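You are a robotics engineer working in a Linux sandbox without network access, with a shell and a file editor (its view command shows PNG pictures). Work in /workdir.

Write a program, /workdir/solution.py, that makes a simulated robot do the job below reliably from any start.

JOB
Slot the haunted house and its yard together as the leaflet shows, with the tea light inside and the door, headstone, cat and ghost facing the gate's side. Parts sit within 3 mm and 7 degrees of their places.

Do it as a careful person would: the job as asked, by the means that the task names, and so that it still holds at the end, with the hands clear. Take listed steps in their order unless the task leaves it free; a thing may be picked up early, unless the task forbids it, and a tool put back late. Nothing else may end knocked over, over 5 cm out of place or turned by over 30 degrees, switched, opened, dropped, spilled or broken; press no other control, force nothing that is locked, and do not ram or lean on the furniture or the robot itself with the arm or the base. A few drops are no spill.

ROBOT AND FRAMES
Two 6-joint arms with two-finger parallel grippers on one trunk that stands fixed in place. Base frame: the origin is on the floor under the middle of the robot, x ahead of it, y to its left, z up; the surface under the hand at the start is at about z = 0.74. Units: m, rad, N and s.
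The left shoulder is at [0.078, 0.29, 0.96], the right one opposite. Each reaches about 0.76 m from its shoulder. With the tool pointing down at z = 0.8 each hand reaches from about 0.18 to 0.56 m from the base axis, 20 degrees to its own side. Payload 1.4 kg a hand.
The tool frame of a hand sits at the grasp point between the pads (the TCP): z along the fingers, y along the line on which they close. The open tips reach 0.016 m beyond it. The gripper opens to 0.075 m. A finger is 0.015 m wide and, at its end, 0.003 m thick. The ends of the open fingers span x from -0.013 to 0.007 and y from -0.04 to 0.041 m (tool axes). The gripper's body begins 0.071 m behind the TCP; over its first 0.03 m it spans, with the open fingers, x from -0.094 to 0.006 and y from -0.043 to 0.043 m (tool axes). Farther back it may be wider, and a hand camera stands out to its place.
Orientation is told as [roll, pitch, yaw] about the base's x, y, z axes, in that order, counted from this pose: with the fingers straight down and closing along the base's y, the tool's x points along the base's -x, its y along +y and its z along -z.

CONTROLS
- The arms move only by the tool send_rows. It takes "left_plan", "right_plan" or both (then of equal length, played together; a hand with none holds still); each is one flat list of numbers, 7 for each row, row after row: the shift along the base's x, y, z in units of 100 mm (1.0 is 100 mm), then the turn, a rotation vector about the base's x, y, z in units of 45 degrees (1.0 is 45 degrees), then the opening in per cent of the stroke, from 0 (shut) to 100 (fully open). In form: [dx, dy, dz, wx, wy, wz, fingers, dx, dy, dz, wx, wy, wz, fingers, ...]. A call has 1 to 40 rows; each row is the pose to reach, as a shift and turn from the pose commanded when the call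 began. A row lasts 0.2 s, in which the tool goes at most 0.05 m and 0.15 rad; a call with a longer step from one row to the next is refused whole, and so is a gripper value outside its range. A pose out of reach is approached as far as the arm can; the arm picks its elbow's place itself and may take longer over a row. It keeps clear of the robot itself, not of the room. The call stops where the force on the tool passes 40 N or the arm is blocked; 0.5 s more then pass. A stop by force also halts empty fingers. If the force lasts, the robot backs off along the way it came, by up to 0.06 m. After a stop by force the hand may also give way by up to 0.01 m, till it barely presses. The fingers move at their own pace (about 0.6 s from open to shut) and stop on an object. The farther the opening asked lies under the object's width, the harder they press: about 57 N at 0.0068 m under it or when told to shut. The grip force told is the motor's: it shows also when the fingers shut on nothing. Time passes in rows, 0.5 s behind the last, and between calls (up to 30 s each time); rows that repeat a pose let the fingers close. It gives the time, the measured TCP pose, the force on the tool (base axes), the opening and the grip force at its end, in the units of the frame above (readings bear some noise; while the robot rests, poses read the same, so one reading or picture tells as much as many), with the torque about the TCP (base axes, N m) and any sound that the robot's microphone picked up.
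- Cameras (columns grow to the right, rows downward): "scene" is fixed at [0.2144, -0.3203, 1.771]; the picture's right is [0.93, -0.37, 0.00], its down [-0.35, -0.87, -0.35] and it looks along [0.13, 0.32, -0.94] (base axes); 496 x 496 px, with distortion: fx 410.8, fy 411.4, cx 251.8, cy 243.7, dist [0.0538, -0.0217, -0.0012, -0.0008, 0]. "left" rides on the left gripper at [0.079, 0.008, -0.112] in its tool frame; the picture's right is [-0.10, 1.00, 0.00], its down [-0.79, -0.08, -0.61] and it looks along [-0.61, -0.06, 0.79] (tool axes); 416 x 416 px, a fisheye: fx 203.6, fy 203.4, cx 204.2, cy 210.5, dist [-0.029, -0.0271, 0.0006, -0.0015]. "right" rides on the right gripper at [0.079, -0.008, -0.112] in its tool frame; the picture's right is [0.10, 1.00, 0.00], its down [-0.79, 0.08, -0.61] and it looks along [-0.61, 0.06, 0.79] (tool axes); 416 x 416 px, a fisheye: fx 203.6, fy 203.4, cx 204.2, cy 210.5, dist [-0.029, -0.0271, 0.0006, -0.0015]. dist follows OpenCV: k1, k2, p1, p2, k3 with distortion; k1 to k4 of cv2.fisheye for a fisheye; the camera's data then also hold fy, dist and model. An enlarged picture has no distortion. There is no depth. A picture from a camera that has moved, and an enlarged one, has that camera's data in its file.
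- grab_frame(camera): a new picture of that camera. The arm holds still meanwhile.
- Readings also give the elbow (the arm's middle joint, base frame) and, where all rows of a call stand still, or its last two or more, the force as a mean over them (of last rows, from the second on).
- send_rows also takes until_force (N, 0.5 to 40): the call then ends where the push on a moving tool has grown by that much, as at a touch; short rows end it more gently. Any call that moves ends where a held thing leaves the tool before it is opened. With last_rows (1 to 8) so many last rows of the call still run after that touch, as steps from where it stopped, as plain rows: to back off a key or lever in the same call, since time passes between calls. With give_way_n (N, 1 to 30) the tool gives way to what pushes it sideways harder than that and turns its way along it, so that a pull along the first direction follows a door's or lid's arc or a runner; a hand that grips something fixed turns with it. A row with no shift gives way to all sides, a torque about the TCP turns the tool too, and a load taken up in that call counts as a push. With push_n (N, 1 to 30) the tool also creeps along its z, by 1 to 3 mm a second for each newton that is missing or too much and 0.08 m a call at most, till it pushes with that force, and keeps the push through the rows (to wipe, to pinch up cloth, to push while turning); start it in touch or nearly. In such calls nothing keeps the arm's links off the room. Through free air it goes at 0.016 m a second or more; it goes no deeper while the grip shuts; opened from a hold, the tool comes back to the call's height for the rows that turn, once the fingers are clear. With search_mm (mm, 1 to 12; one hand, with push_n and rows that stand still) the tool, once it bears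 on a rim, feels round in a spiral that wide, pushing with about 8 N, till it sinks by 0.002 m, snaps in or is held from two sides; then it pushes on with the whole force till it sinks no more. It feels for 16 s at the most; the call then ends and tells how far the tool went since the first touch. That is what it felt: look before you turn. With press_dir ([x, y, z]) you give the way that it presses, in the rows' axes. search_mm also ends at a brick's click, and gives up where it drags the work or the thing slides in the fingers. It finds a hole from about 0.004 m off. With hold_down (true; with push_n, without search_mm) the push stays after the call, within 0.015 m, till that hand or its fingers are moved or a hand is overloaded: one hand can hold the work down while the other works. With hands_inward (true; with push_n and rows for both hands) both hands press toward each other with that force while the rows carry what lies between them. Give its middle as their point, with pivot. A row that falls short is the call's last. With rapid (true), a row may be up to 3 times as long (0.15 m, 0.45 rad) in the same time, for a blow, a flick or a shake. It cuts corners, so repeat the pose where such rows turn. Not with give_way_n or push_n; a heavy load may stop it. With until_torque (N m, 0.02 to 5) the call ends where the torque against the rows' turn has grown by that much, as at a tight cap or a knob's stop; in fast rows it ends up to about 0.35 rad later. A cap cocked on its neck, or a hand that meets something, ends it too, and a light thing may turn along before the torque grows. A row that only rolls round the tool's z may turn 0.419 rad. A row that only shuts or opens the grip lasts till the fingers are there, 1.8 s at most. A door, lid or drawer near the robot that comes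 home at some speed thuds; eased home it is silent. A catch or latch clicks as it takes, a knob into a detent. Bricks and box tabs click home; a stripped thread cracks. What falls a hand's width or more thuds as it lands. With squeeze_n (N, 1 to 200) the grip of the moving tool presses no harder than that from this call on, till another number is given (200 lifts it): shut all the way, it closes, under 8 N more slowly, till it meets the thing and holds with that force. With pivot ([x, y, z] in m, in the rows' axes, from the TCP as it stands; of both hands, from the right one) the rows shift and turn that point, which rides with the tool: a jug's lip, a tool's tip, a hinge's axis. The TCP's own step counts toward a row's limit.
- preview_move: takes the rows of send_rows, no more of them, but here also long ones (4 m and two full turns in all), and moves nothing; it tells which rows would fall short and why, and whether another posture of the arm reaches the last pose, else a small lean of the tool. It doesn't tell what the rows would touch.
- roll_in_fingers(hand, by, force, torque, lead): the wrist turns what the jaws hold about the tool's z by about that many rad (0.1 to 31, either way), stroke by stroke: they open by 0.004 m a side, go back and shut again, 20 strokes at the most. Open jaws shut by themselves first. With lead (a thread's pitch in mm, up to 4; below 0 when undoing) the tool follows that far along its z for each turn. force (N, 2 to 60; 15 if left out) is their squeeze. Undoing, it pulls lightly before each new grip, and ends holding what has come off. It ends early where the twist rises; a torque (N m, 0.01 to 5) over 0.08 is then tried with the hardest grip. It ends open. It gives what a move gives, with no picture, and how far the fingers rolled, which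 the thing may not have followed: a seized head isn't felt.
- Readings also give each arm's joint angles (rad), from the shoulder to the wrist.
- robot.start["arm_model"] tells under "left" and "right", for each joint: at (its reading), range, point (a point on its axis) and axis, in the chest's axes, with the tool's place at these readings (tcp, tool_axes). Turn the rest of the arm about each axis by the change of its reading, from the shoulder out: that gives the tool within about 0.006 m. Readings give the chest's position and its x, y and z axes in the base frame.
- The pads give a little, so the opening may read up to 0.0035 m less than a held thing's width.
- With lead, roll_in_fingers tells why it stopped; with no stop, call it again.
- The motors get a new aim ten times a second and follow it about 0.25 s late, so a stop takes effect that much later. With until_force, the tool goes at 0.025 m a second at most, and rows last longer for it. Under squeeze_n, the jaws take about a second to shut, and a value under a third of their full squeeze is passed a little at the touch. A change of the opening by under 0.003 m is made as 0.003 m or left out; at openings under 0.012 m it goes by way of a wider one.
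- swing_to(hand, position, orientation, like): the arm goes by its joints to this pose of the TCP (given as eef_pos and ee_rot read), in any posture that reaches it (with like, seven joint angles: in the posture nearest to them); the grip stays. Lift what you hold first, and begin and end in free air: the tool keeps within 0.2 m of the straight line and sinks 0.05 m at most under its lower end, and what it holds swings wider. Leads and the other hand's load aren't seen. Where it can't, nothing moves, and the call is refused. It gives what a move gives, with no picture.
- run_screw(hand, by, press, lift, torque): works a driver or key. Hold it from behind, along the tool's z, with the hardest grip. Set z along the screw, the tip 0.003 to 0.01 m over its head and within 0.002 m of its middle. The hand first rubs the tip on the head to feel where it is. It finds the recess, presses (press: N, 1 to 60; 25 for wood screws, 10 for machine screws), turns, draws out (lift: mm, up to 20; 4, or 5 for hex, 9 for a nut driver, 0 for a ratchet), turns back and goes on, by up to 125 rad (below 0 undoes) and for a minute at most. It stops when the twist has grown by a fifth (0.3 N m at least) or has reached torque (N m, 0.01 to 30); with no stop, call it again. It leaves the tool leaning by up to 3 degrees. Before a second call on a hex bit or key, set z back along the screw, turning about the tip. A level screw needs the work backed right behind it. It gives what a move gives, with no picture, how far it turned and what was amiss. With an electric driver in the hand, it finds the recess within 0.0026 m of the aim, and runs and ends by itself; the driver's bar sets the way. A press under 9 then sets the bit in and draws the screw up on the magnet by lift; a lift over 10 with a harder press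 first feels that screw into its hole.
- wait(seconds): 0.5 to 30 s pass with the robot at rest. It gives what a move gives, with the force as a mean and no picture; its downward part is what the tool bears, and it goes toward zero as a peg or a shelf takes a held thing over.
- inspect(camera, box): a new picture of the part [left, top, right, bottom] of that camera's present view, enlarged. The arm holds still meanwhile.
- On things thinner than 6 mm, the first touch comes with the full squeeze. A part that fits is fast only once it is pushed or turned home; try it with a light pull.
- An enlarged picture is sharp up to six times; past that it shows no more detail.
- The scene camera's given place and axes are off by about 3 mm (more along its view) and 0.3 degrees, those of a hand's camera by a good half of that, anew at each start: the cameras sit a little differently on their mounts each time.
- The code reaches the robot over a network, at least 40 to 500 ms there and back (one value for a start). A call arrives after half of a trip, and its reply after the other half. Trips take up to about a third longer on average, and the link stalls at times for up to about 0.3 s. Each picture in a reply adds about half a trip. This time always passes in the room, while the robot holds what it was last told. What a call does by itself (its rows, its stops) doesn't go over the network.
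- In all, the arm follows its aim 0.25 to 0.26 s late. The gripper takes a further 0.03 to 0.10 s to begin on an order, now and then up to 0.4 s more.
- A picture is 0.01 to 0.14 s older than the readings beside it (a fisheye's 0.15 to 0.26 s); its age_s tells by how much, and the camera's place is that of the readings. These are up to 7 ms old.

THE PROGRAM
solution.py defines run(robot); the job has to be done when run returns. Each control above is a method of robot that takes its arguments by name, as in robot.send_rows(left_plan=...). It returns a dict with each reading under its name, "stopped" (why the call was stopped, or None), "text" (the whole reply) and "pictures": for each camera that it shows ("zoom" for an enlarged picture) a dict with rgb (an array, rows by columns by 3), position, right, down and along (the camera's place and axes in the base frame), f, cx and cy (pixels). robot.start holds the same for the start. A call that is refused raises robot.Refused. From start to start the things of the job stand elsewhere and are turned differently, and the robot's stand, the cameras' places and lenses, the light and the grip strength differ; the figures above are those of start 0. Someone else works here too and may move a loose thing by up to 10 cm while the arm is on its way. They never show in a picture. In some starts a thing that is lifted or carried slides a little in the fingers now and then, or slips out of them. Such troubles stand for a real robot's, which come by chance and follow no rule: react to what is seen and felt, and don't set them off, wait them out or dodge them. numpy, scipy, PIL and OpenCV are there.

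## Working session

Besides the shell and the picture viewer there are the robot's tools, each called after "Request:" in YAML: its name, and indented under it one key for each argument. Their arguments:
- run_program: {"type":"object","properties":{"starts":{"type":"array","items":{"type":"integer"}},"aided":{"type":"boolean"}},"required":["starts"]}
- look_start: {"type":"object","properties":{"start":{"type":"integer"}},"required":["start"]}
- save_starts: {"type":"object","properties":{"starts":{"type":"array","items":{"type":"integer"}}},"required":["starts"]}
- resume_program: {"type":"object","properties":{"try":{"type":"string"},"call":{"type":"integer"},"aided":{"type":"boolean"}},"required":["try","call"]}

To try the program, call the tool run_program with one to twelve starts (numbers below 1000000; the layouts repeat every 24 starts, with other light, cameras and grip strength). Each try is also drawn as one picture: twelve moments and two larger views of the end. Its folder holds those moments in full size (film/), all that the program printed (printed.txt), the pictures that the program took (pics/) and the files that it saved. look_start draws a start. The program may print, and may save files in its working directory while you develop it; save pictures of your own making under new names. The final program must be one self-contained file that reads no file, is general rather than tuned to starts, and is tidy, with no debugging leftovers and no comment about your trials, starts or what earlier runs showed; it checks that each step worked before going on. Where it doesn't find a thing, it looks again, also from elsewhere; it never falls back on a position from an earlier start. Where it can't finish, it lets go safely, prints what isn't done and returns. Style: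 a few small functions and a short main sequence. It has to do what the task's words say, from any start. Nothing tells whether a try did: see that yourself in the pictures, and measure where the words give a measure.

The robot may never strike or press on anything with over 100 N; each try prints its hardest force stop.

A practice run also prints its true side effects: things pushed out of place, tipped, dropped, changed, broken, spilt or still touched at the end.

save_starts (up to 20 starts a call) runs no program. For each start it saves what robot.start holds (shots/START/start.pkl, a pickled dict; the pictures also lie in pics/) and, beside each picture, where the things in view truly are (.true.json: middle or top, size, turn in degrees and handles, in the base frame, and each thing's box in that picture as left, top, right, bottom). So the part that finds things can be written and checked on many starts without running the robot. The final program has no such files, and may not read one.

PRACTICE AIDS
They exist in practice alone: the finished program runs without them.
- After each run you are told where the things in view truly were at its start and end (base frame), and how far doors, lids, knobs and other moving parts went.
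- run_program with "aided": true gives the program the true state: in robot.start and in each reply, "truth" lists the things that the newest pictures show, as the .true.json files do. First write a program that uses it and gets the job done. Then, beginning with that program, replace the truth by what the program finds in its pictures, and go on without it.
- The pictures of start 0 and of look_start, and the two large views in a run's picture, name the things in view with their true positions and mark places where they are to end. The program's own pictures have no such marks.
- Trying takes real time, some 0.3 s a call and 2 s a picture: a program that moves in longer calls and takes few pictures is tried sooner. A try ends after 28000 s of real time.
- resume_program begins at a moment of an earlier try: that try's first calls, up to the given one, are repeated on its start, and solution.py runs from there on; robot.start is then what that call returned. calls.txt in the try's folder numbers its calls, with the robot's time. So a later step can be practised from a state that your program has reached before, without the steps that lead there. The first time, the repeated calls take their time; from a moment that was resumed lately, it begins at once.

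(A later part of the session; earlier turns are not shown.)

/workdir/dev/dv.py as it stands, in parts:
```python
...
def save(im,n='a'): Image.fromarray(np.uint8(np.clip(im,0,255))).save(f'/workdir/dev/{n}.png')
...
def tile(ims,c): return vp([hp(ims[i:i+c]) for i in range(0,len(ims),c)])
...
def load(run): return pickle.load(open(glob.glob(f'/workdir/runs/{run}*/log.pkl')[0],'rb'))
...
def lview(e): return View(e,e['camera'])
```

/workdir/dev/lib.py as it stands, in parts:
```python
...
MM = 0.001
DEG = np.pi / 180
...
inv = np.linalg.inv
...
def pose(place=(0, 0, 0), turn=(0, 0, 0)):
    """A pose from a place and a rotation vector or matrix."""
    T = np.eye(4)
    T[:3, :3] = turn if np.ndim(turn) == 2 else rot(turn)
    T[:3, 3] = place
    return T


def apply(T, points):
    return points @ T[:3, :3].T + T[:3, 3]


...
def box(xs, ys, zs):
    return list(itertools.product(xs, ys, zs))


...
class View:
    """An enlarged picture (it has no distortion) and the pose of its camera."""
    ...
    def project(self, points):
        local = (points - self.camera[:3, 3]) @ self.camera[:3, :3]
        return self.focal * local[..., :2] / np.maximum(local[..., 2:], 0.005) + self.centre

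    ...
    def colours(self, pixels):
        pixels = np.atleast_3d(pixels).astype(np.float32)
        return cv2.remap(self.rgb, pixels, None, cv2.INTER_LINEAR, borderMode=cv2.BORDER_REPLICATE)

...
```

View /workdir/dev/a.png

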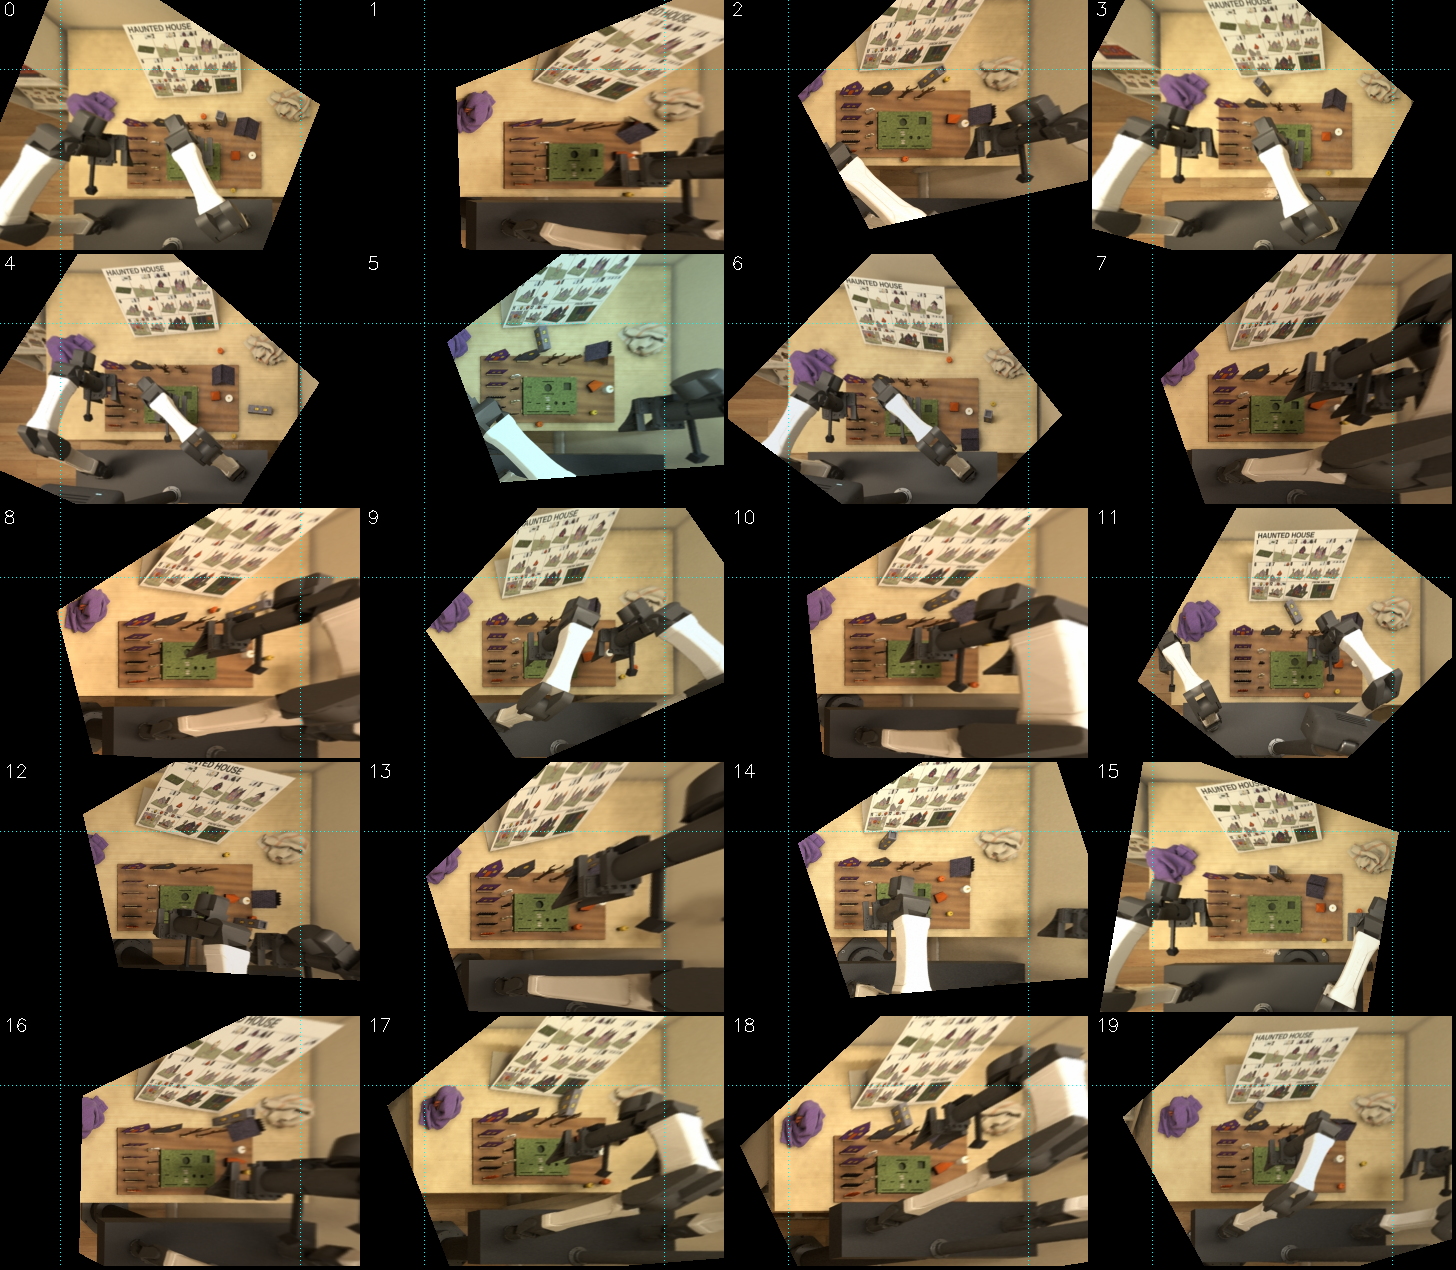

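```bash
cd /workdir/dev; cat > sc.py <<'E'
from dv import *
STARTS=[2,3,4,5,7,11,13,14,17,18]
def mosaic(s):
    L=pickle.load(open(f'/workdir/runs/018_start{s}/log.pkl','rb'));f=L[0]['f']
    ox=max(e['cx']*f/e['f'] for e in L);oy=max(e['cy']*f/e['f'] for e in L);n=1100;im=np.zeros((n,n,3),np.uint8)
    for e in L:
        k=f/e['f'];M=np.array([[k,0,ox-k*e['cx']],[0,k,oy-k*e['cy']]]);w=cv2.warpAffine(e['rgb'],M,(n,n),flags=cv2.INTER_CUBIC,borderMode=cv2.BORDER_REPLICATE)
        m=cv2.warpAffine(np.ones(e['rgb'].shape[:2],np.uint8),M,(n,n),flags=cv2.INTER_NEAREST)>0;im[m]=w[m]
    return dict(rgb=im,f=f,cx=ox,cy=oy),L[0]['camera'],L[0]['stand']
if __name__=='__main__':
    save(tile([cv2.resize(mosaic(s)[0]['rgb'][:990,:990],None,fx=.6,fy=.6,interpolation=cv2.INTER_AREA) for s in STARTS if s!=13],3))
E
timeout 100 python3 sc.py
```

```text
(no output)
```

View /workdir/dev/a.png

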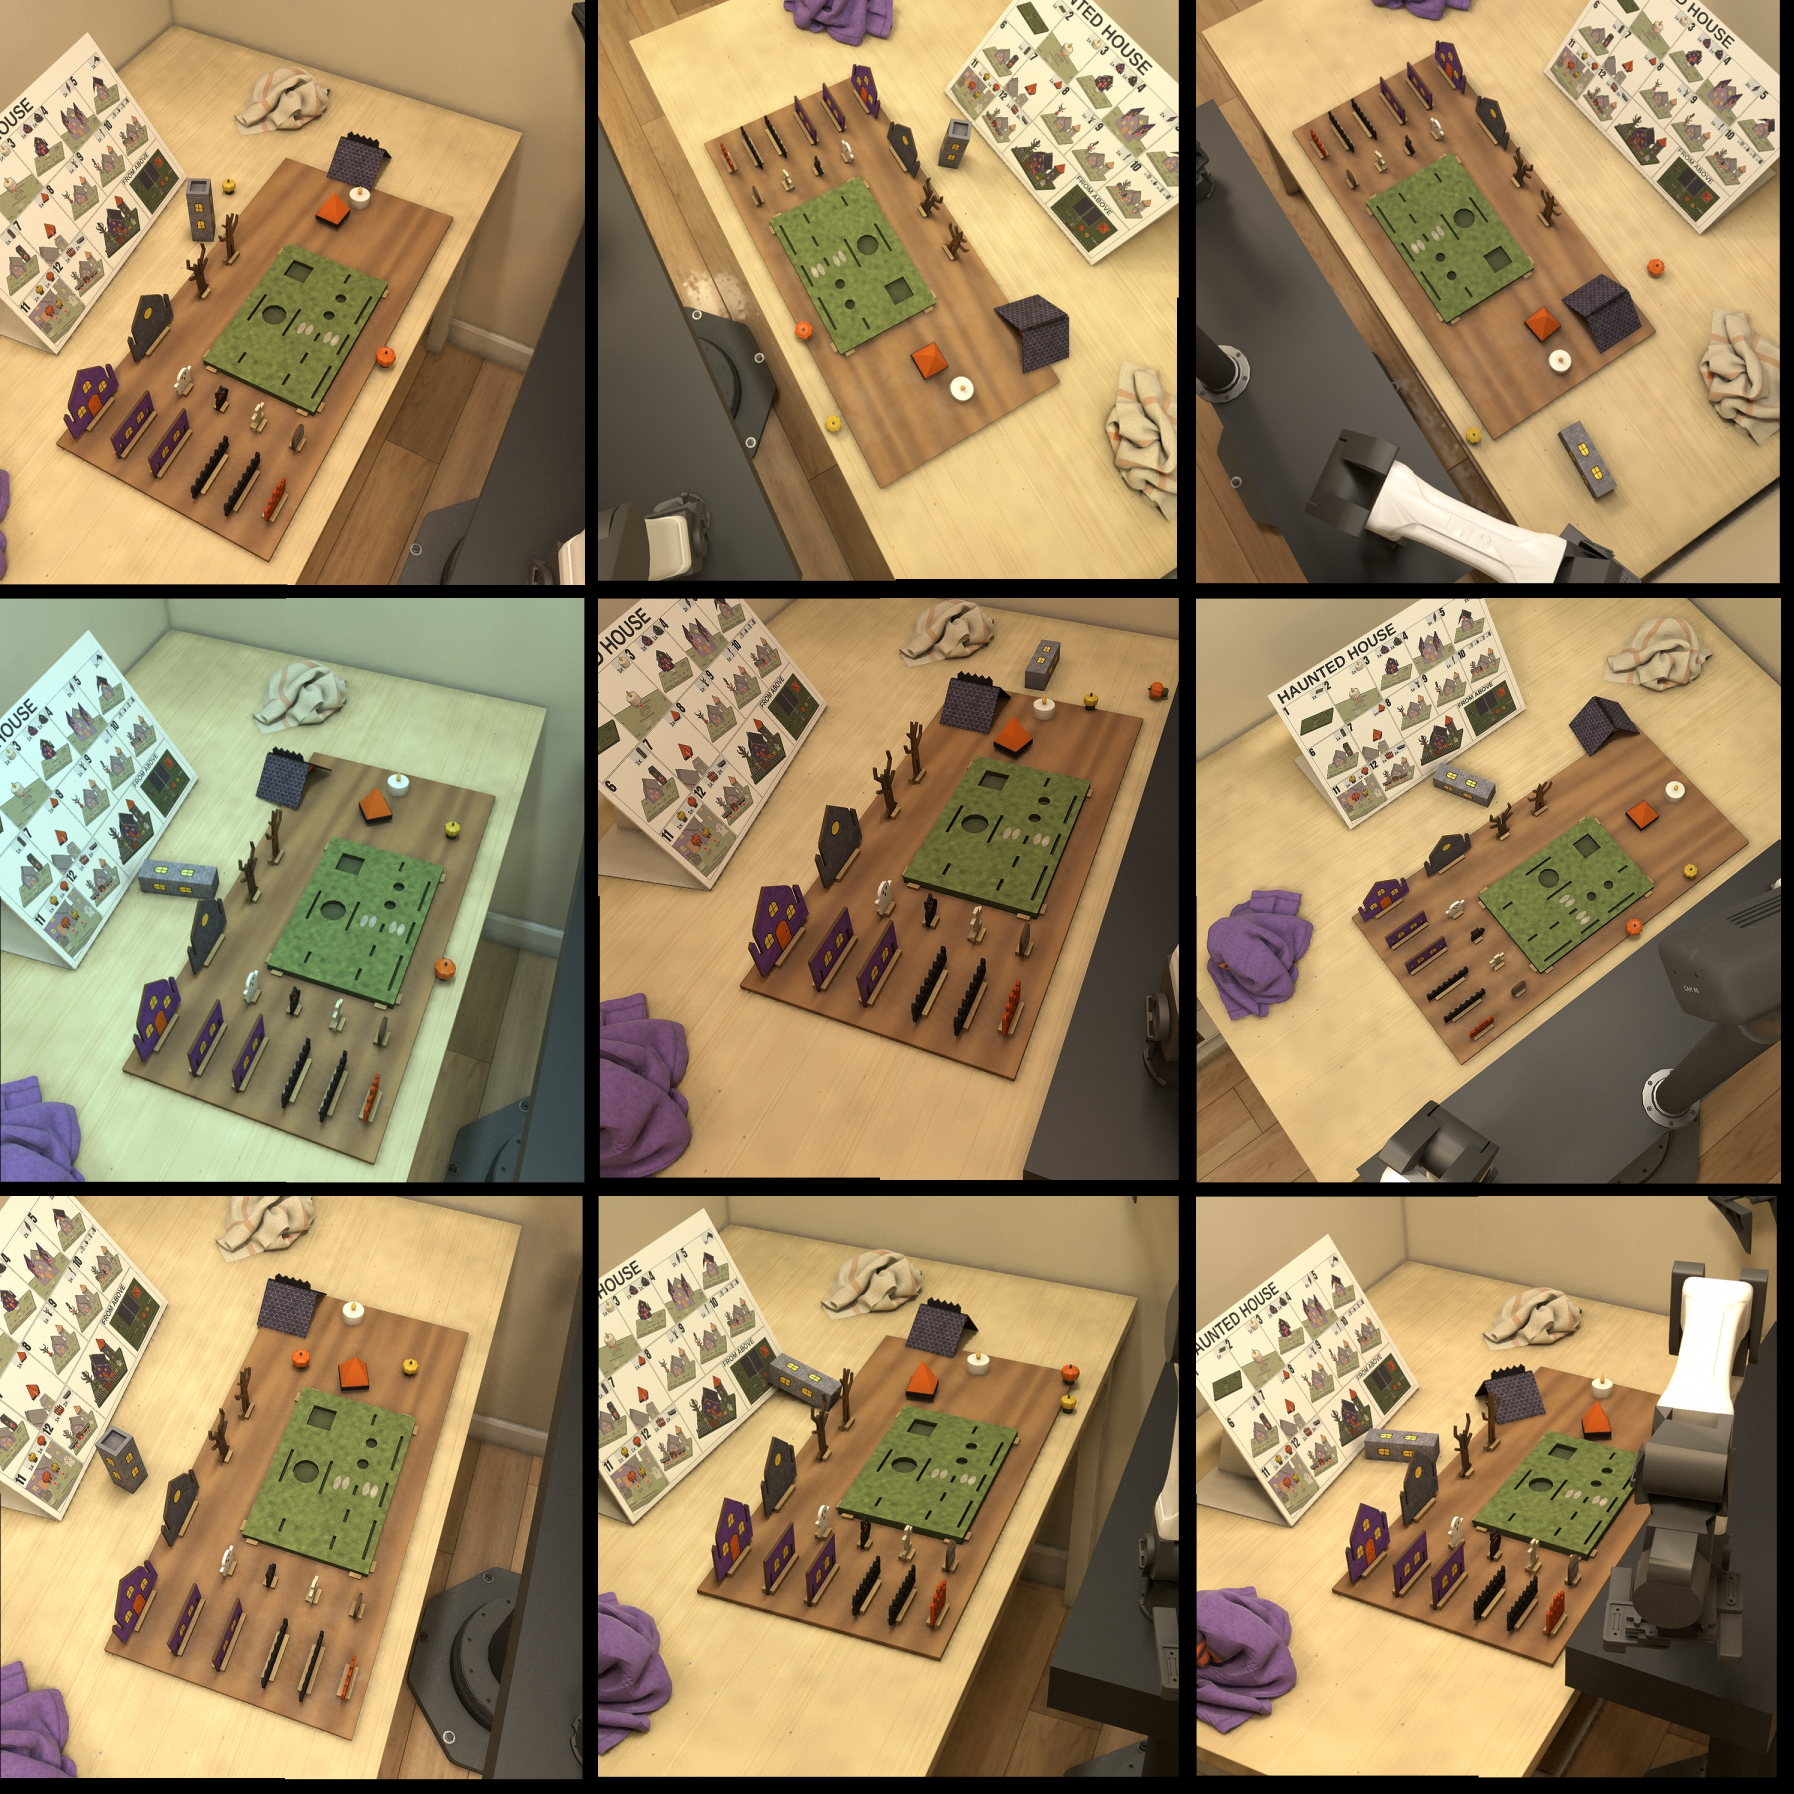

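```bash
cd /workdir/dev; cat > t.py <<'E'
from sc import *
import json
M=load('015');e=M[12];v=lview(e);T=pose([.19188,-.14266,0],Z*-107.82*DEG)
# rectify the tower's face that looks at the camera
eye=apply(inv(T),v.camera[:3,3]);k=int(np.round(np.arctan2(eye[1],eye[0])/np.pi*2));F=T@pose(turn=Z*k*np.pi/2)
zs,ys=np.meshgrid(np.arange(116,-4,-.125),np.arange(-22,22,.125),indexing='ij')
im=np.uint8(v.colours(v.project(apply(F,np.dstack([np.full_like(zs,18),ys,zs])*MM))))
yel=(im[...,0]>110)&(im[...,2]<70)&(abs(ys)<12)&(zs>10)
for lo,hi in((10,55),(55,105)):
    m=yel&(zs>lo)&(zs<hi);print(ys[m].min(),ys[m].max(),zs[m].min(),zs[m].max())
for z in range(0,116,10): im[int((116-z)*8),:12]=(0,255,255)
ims=[im]
PK={2:[(385,357),(229,186)],3:[(803-598,330),(833-598,424)],4:[(1655-1196,267),(1473-1196,435)],5:[(445,968-598),(453,829-598)],7:[(1157-598,690-598),(1091-598,700-598)],11:[(1634-1196,927-598),(1690-1196,871-598)],14:[(301,1358-1196),(410,1366-1196)],17:[(1070-598,1373-1196),(1068-598,1403-1196)]}
def feat(c): c=np.log(c+8);return np.stack([c[...,0]-c[...,1],c[...,2]-c[...,1],c.mean(-1)],-1)
R={};cr=[]
for s in STARTS:
    p,cam,S=mosaic(s);v=View(p,cam)
    g=np.array(box(np.linspace(-.08,.08,12),np.linspace(-.12,.12,12),(.013,)));pl=np.median(feat(v.colours(v.project(g)[None])[0]),0)
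    g=np.array(box(np.linspace(-.12,.19,12),np.linspace(-.32,.32,20),(0,)));g=g[(abs(g[:,0])>.1)|(abs(g[:,1])>.14)];bo=np.median(feat(v.colours(v.project(g)[None])[0]),0)
    R.setdefault('plate',[]).append(pl);R.setdefault('board',[]).append(bo-pl)
    R.setdefault('table',[]).append(np.median(feat(v.colours(v.project(g+[0.0,-.45,0])[None])[0]),0)-pl)
    t=json.load(open(glob.glob(f'/workdir/shots/{s}/**/*scene*.true.json',recursive=True)[0]));t=t if isinstance(t,list) else t.get('things',t)
    pix={x['name']:v.project(apply(S,np.array(x['centre']))) for x in t if x['name'] in('gabled roof','square tower','tower spire','battery tea light')}
    if s in PK: pix['orange'],pix['yellow']=np.array(PK[s])/.6;cr+=[cv2.resize(p['rgb'][int(u[1])-35:int(u[1])+35,int(u[0])-35:int(u[0])+35],None,fx=3,fy=3,interpolation=cv2.INTER_CUBIC) for u in (pix['orange'],pix['yellow'])]
    for n,u in pix.items():
        r=7 if n in('orange','yellow') else 13
        f=feat(v.rgb[int(u[1])-r:int(u[1])+r,int(u[0])-r:int(u[0])+r].reshape(-1,3))-pl;R.setdefault(n,[]).append(np.r_[np.median(f,0)])
for n,x in R.items(): print(n,np.median(x,0),np.min(x,0),np.max(x,0))
save(hp([im,tile(cr,4)]))
E
timeout 100 python3 t.py
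```

```text
-5.375 5.25 33.75 51.0
-5.25 5.375 73.5 90.75
plate [-0.038 -0.595  4.663] [-0.276 -0.623  4.475] [ 0.013 -0.465  4.762]
board [0.355 0.155 0.071] [0.329 0.139 0.053] [0.364 0.182 0.114]
table [0.201 0.224 0.281] [0.19  0.207 0.021] [0.205 0.261 0.364]
gabled roof [ 0.186  0.598 -0.376] [ 0.18   0.582 -0.663] [ 0.195  0.614 -0.304]
square tower [0.149 0.434 0.064] [ 0.116  0.407 -0.349] [0.187 0.521 0.315]
tower spire [ 0.819 -0.45  -0.168] [ 0.663 -0.479 -0.299] [ 0.842 -0.064 -0.13 ]
battery tea light [0.112 0.413 0.727] [0.044 0.231 0.542] [0.196 0.478 0.808]
orange [ 0.748 -0.265  0.011] [ 0.649 -0.365 -0.136] [ 0.806 -0.032  0.135]
yellow [ 0.259 -0.447  0.255] [ 0.242 -0.499  0.213] [ 0.274 -0.315  0.275]
```

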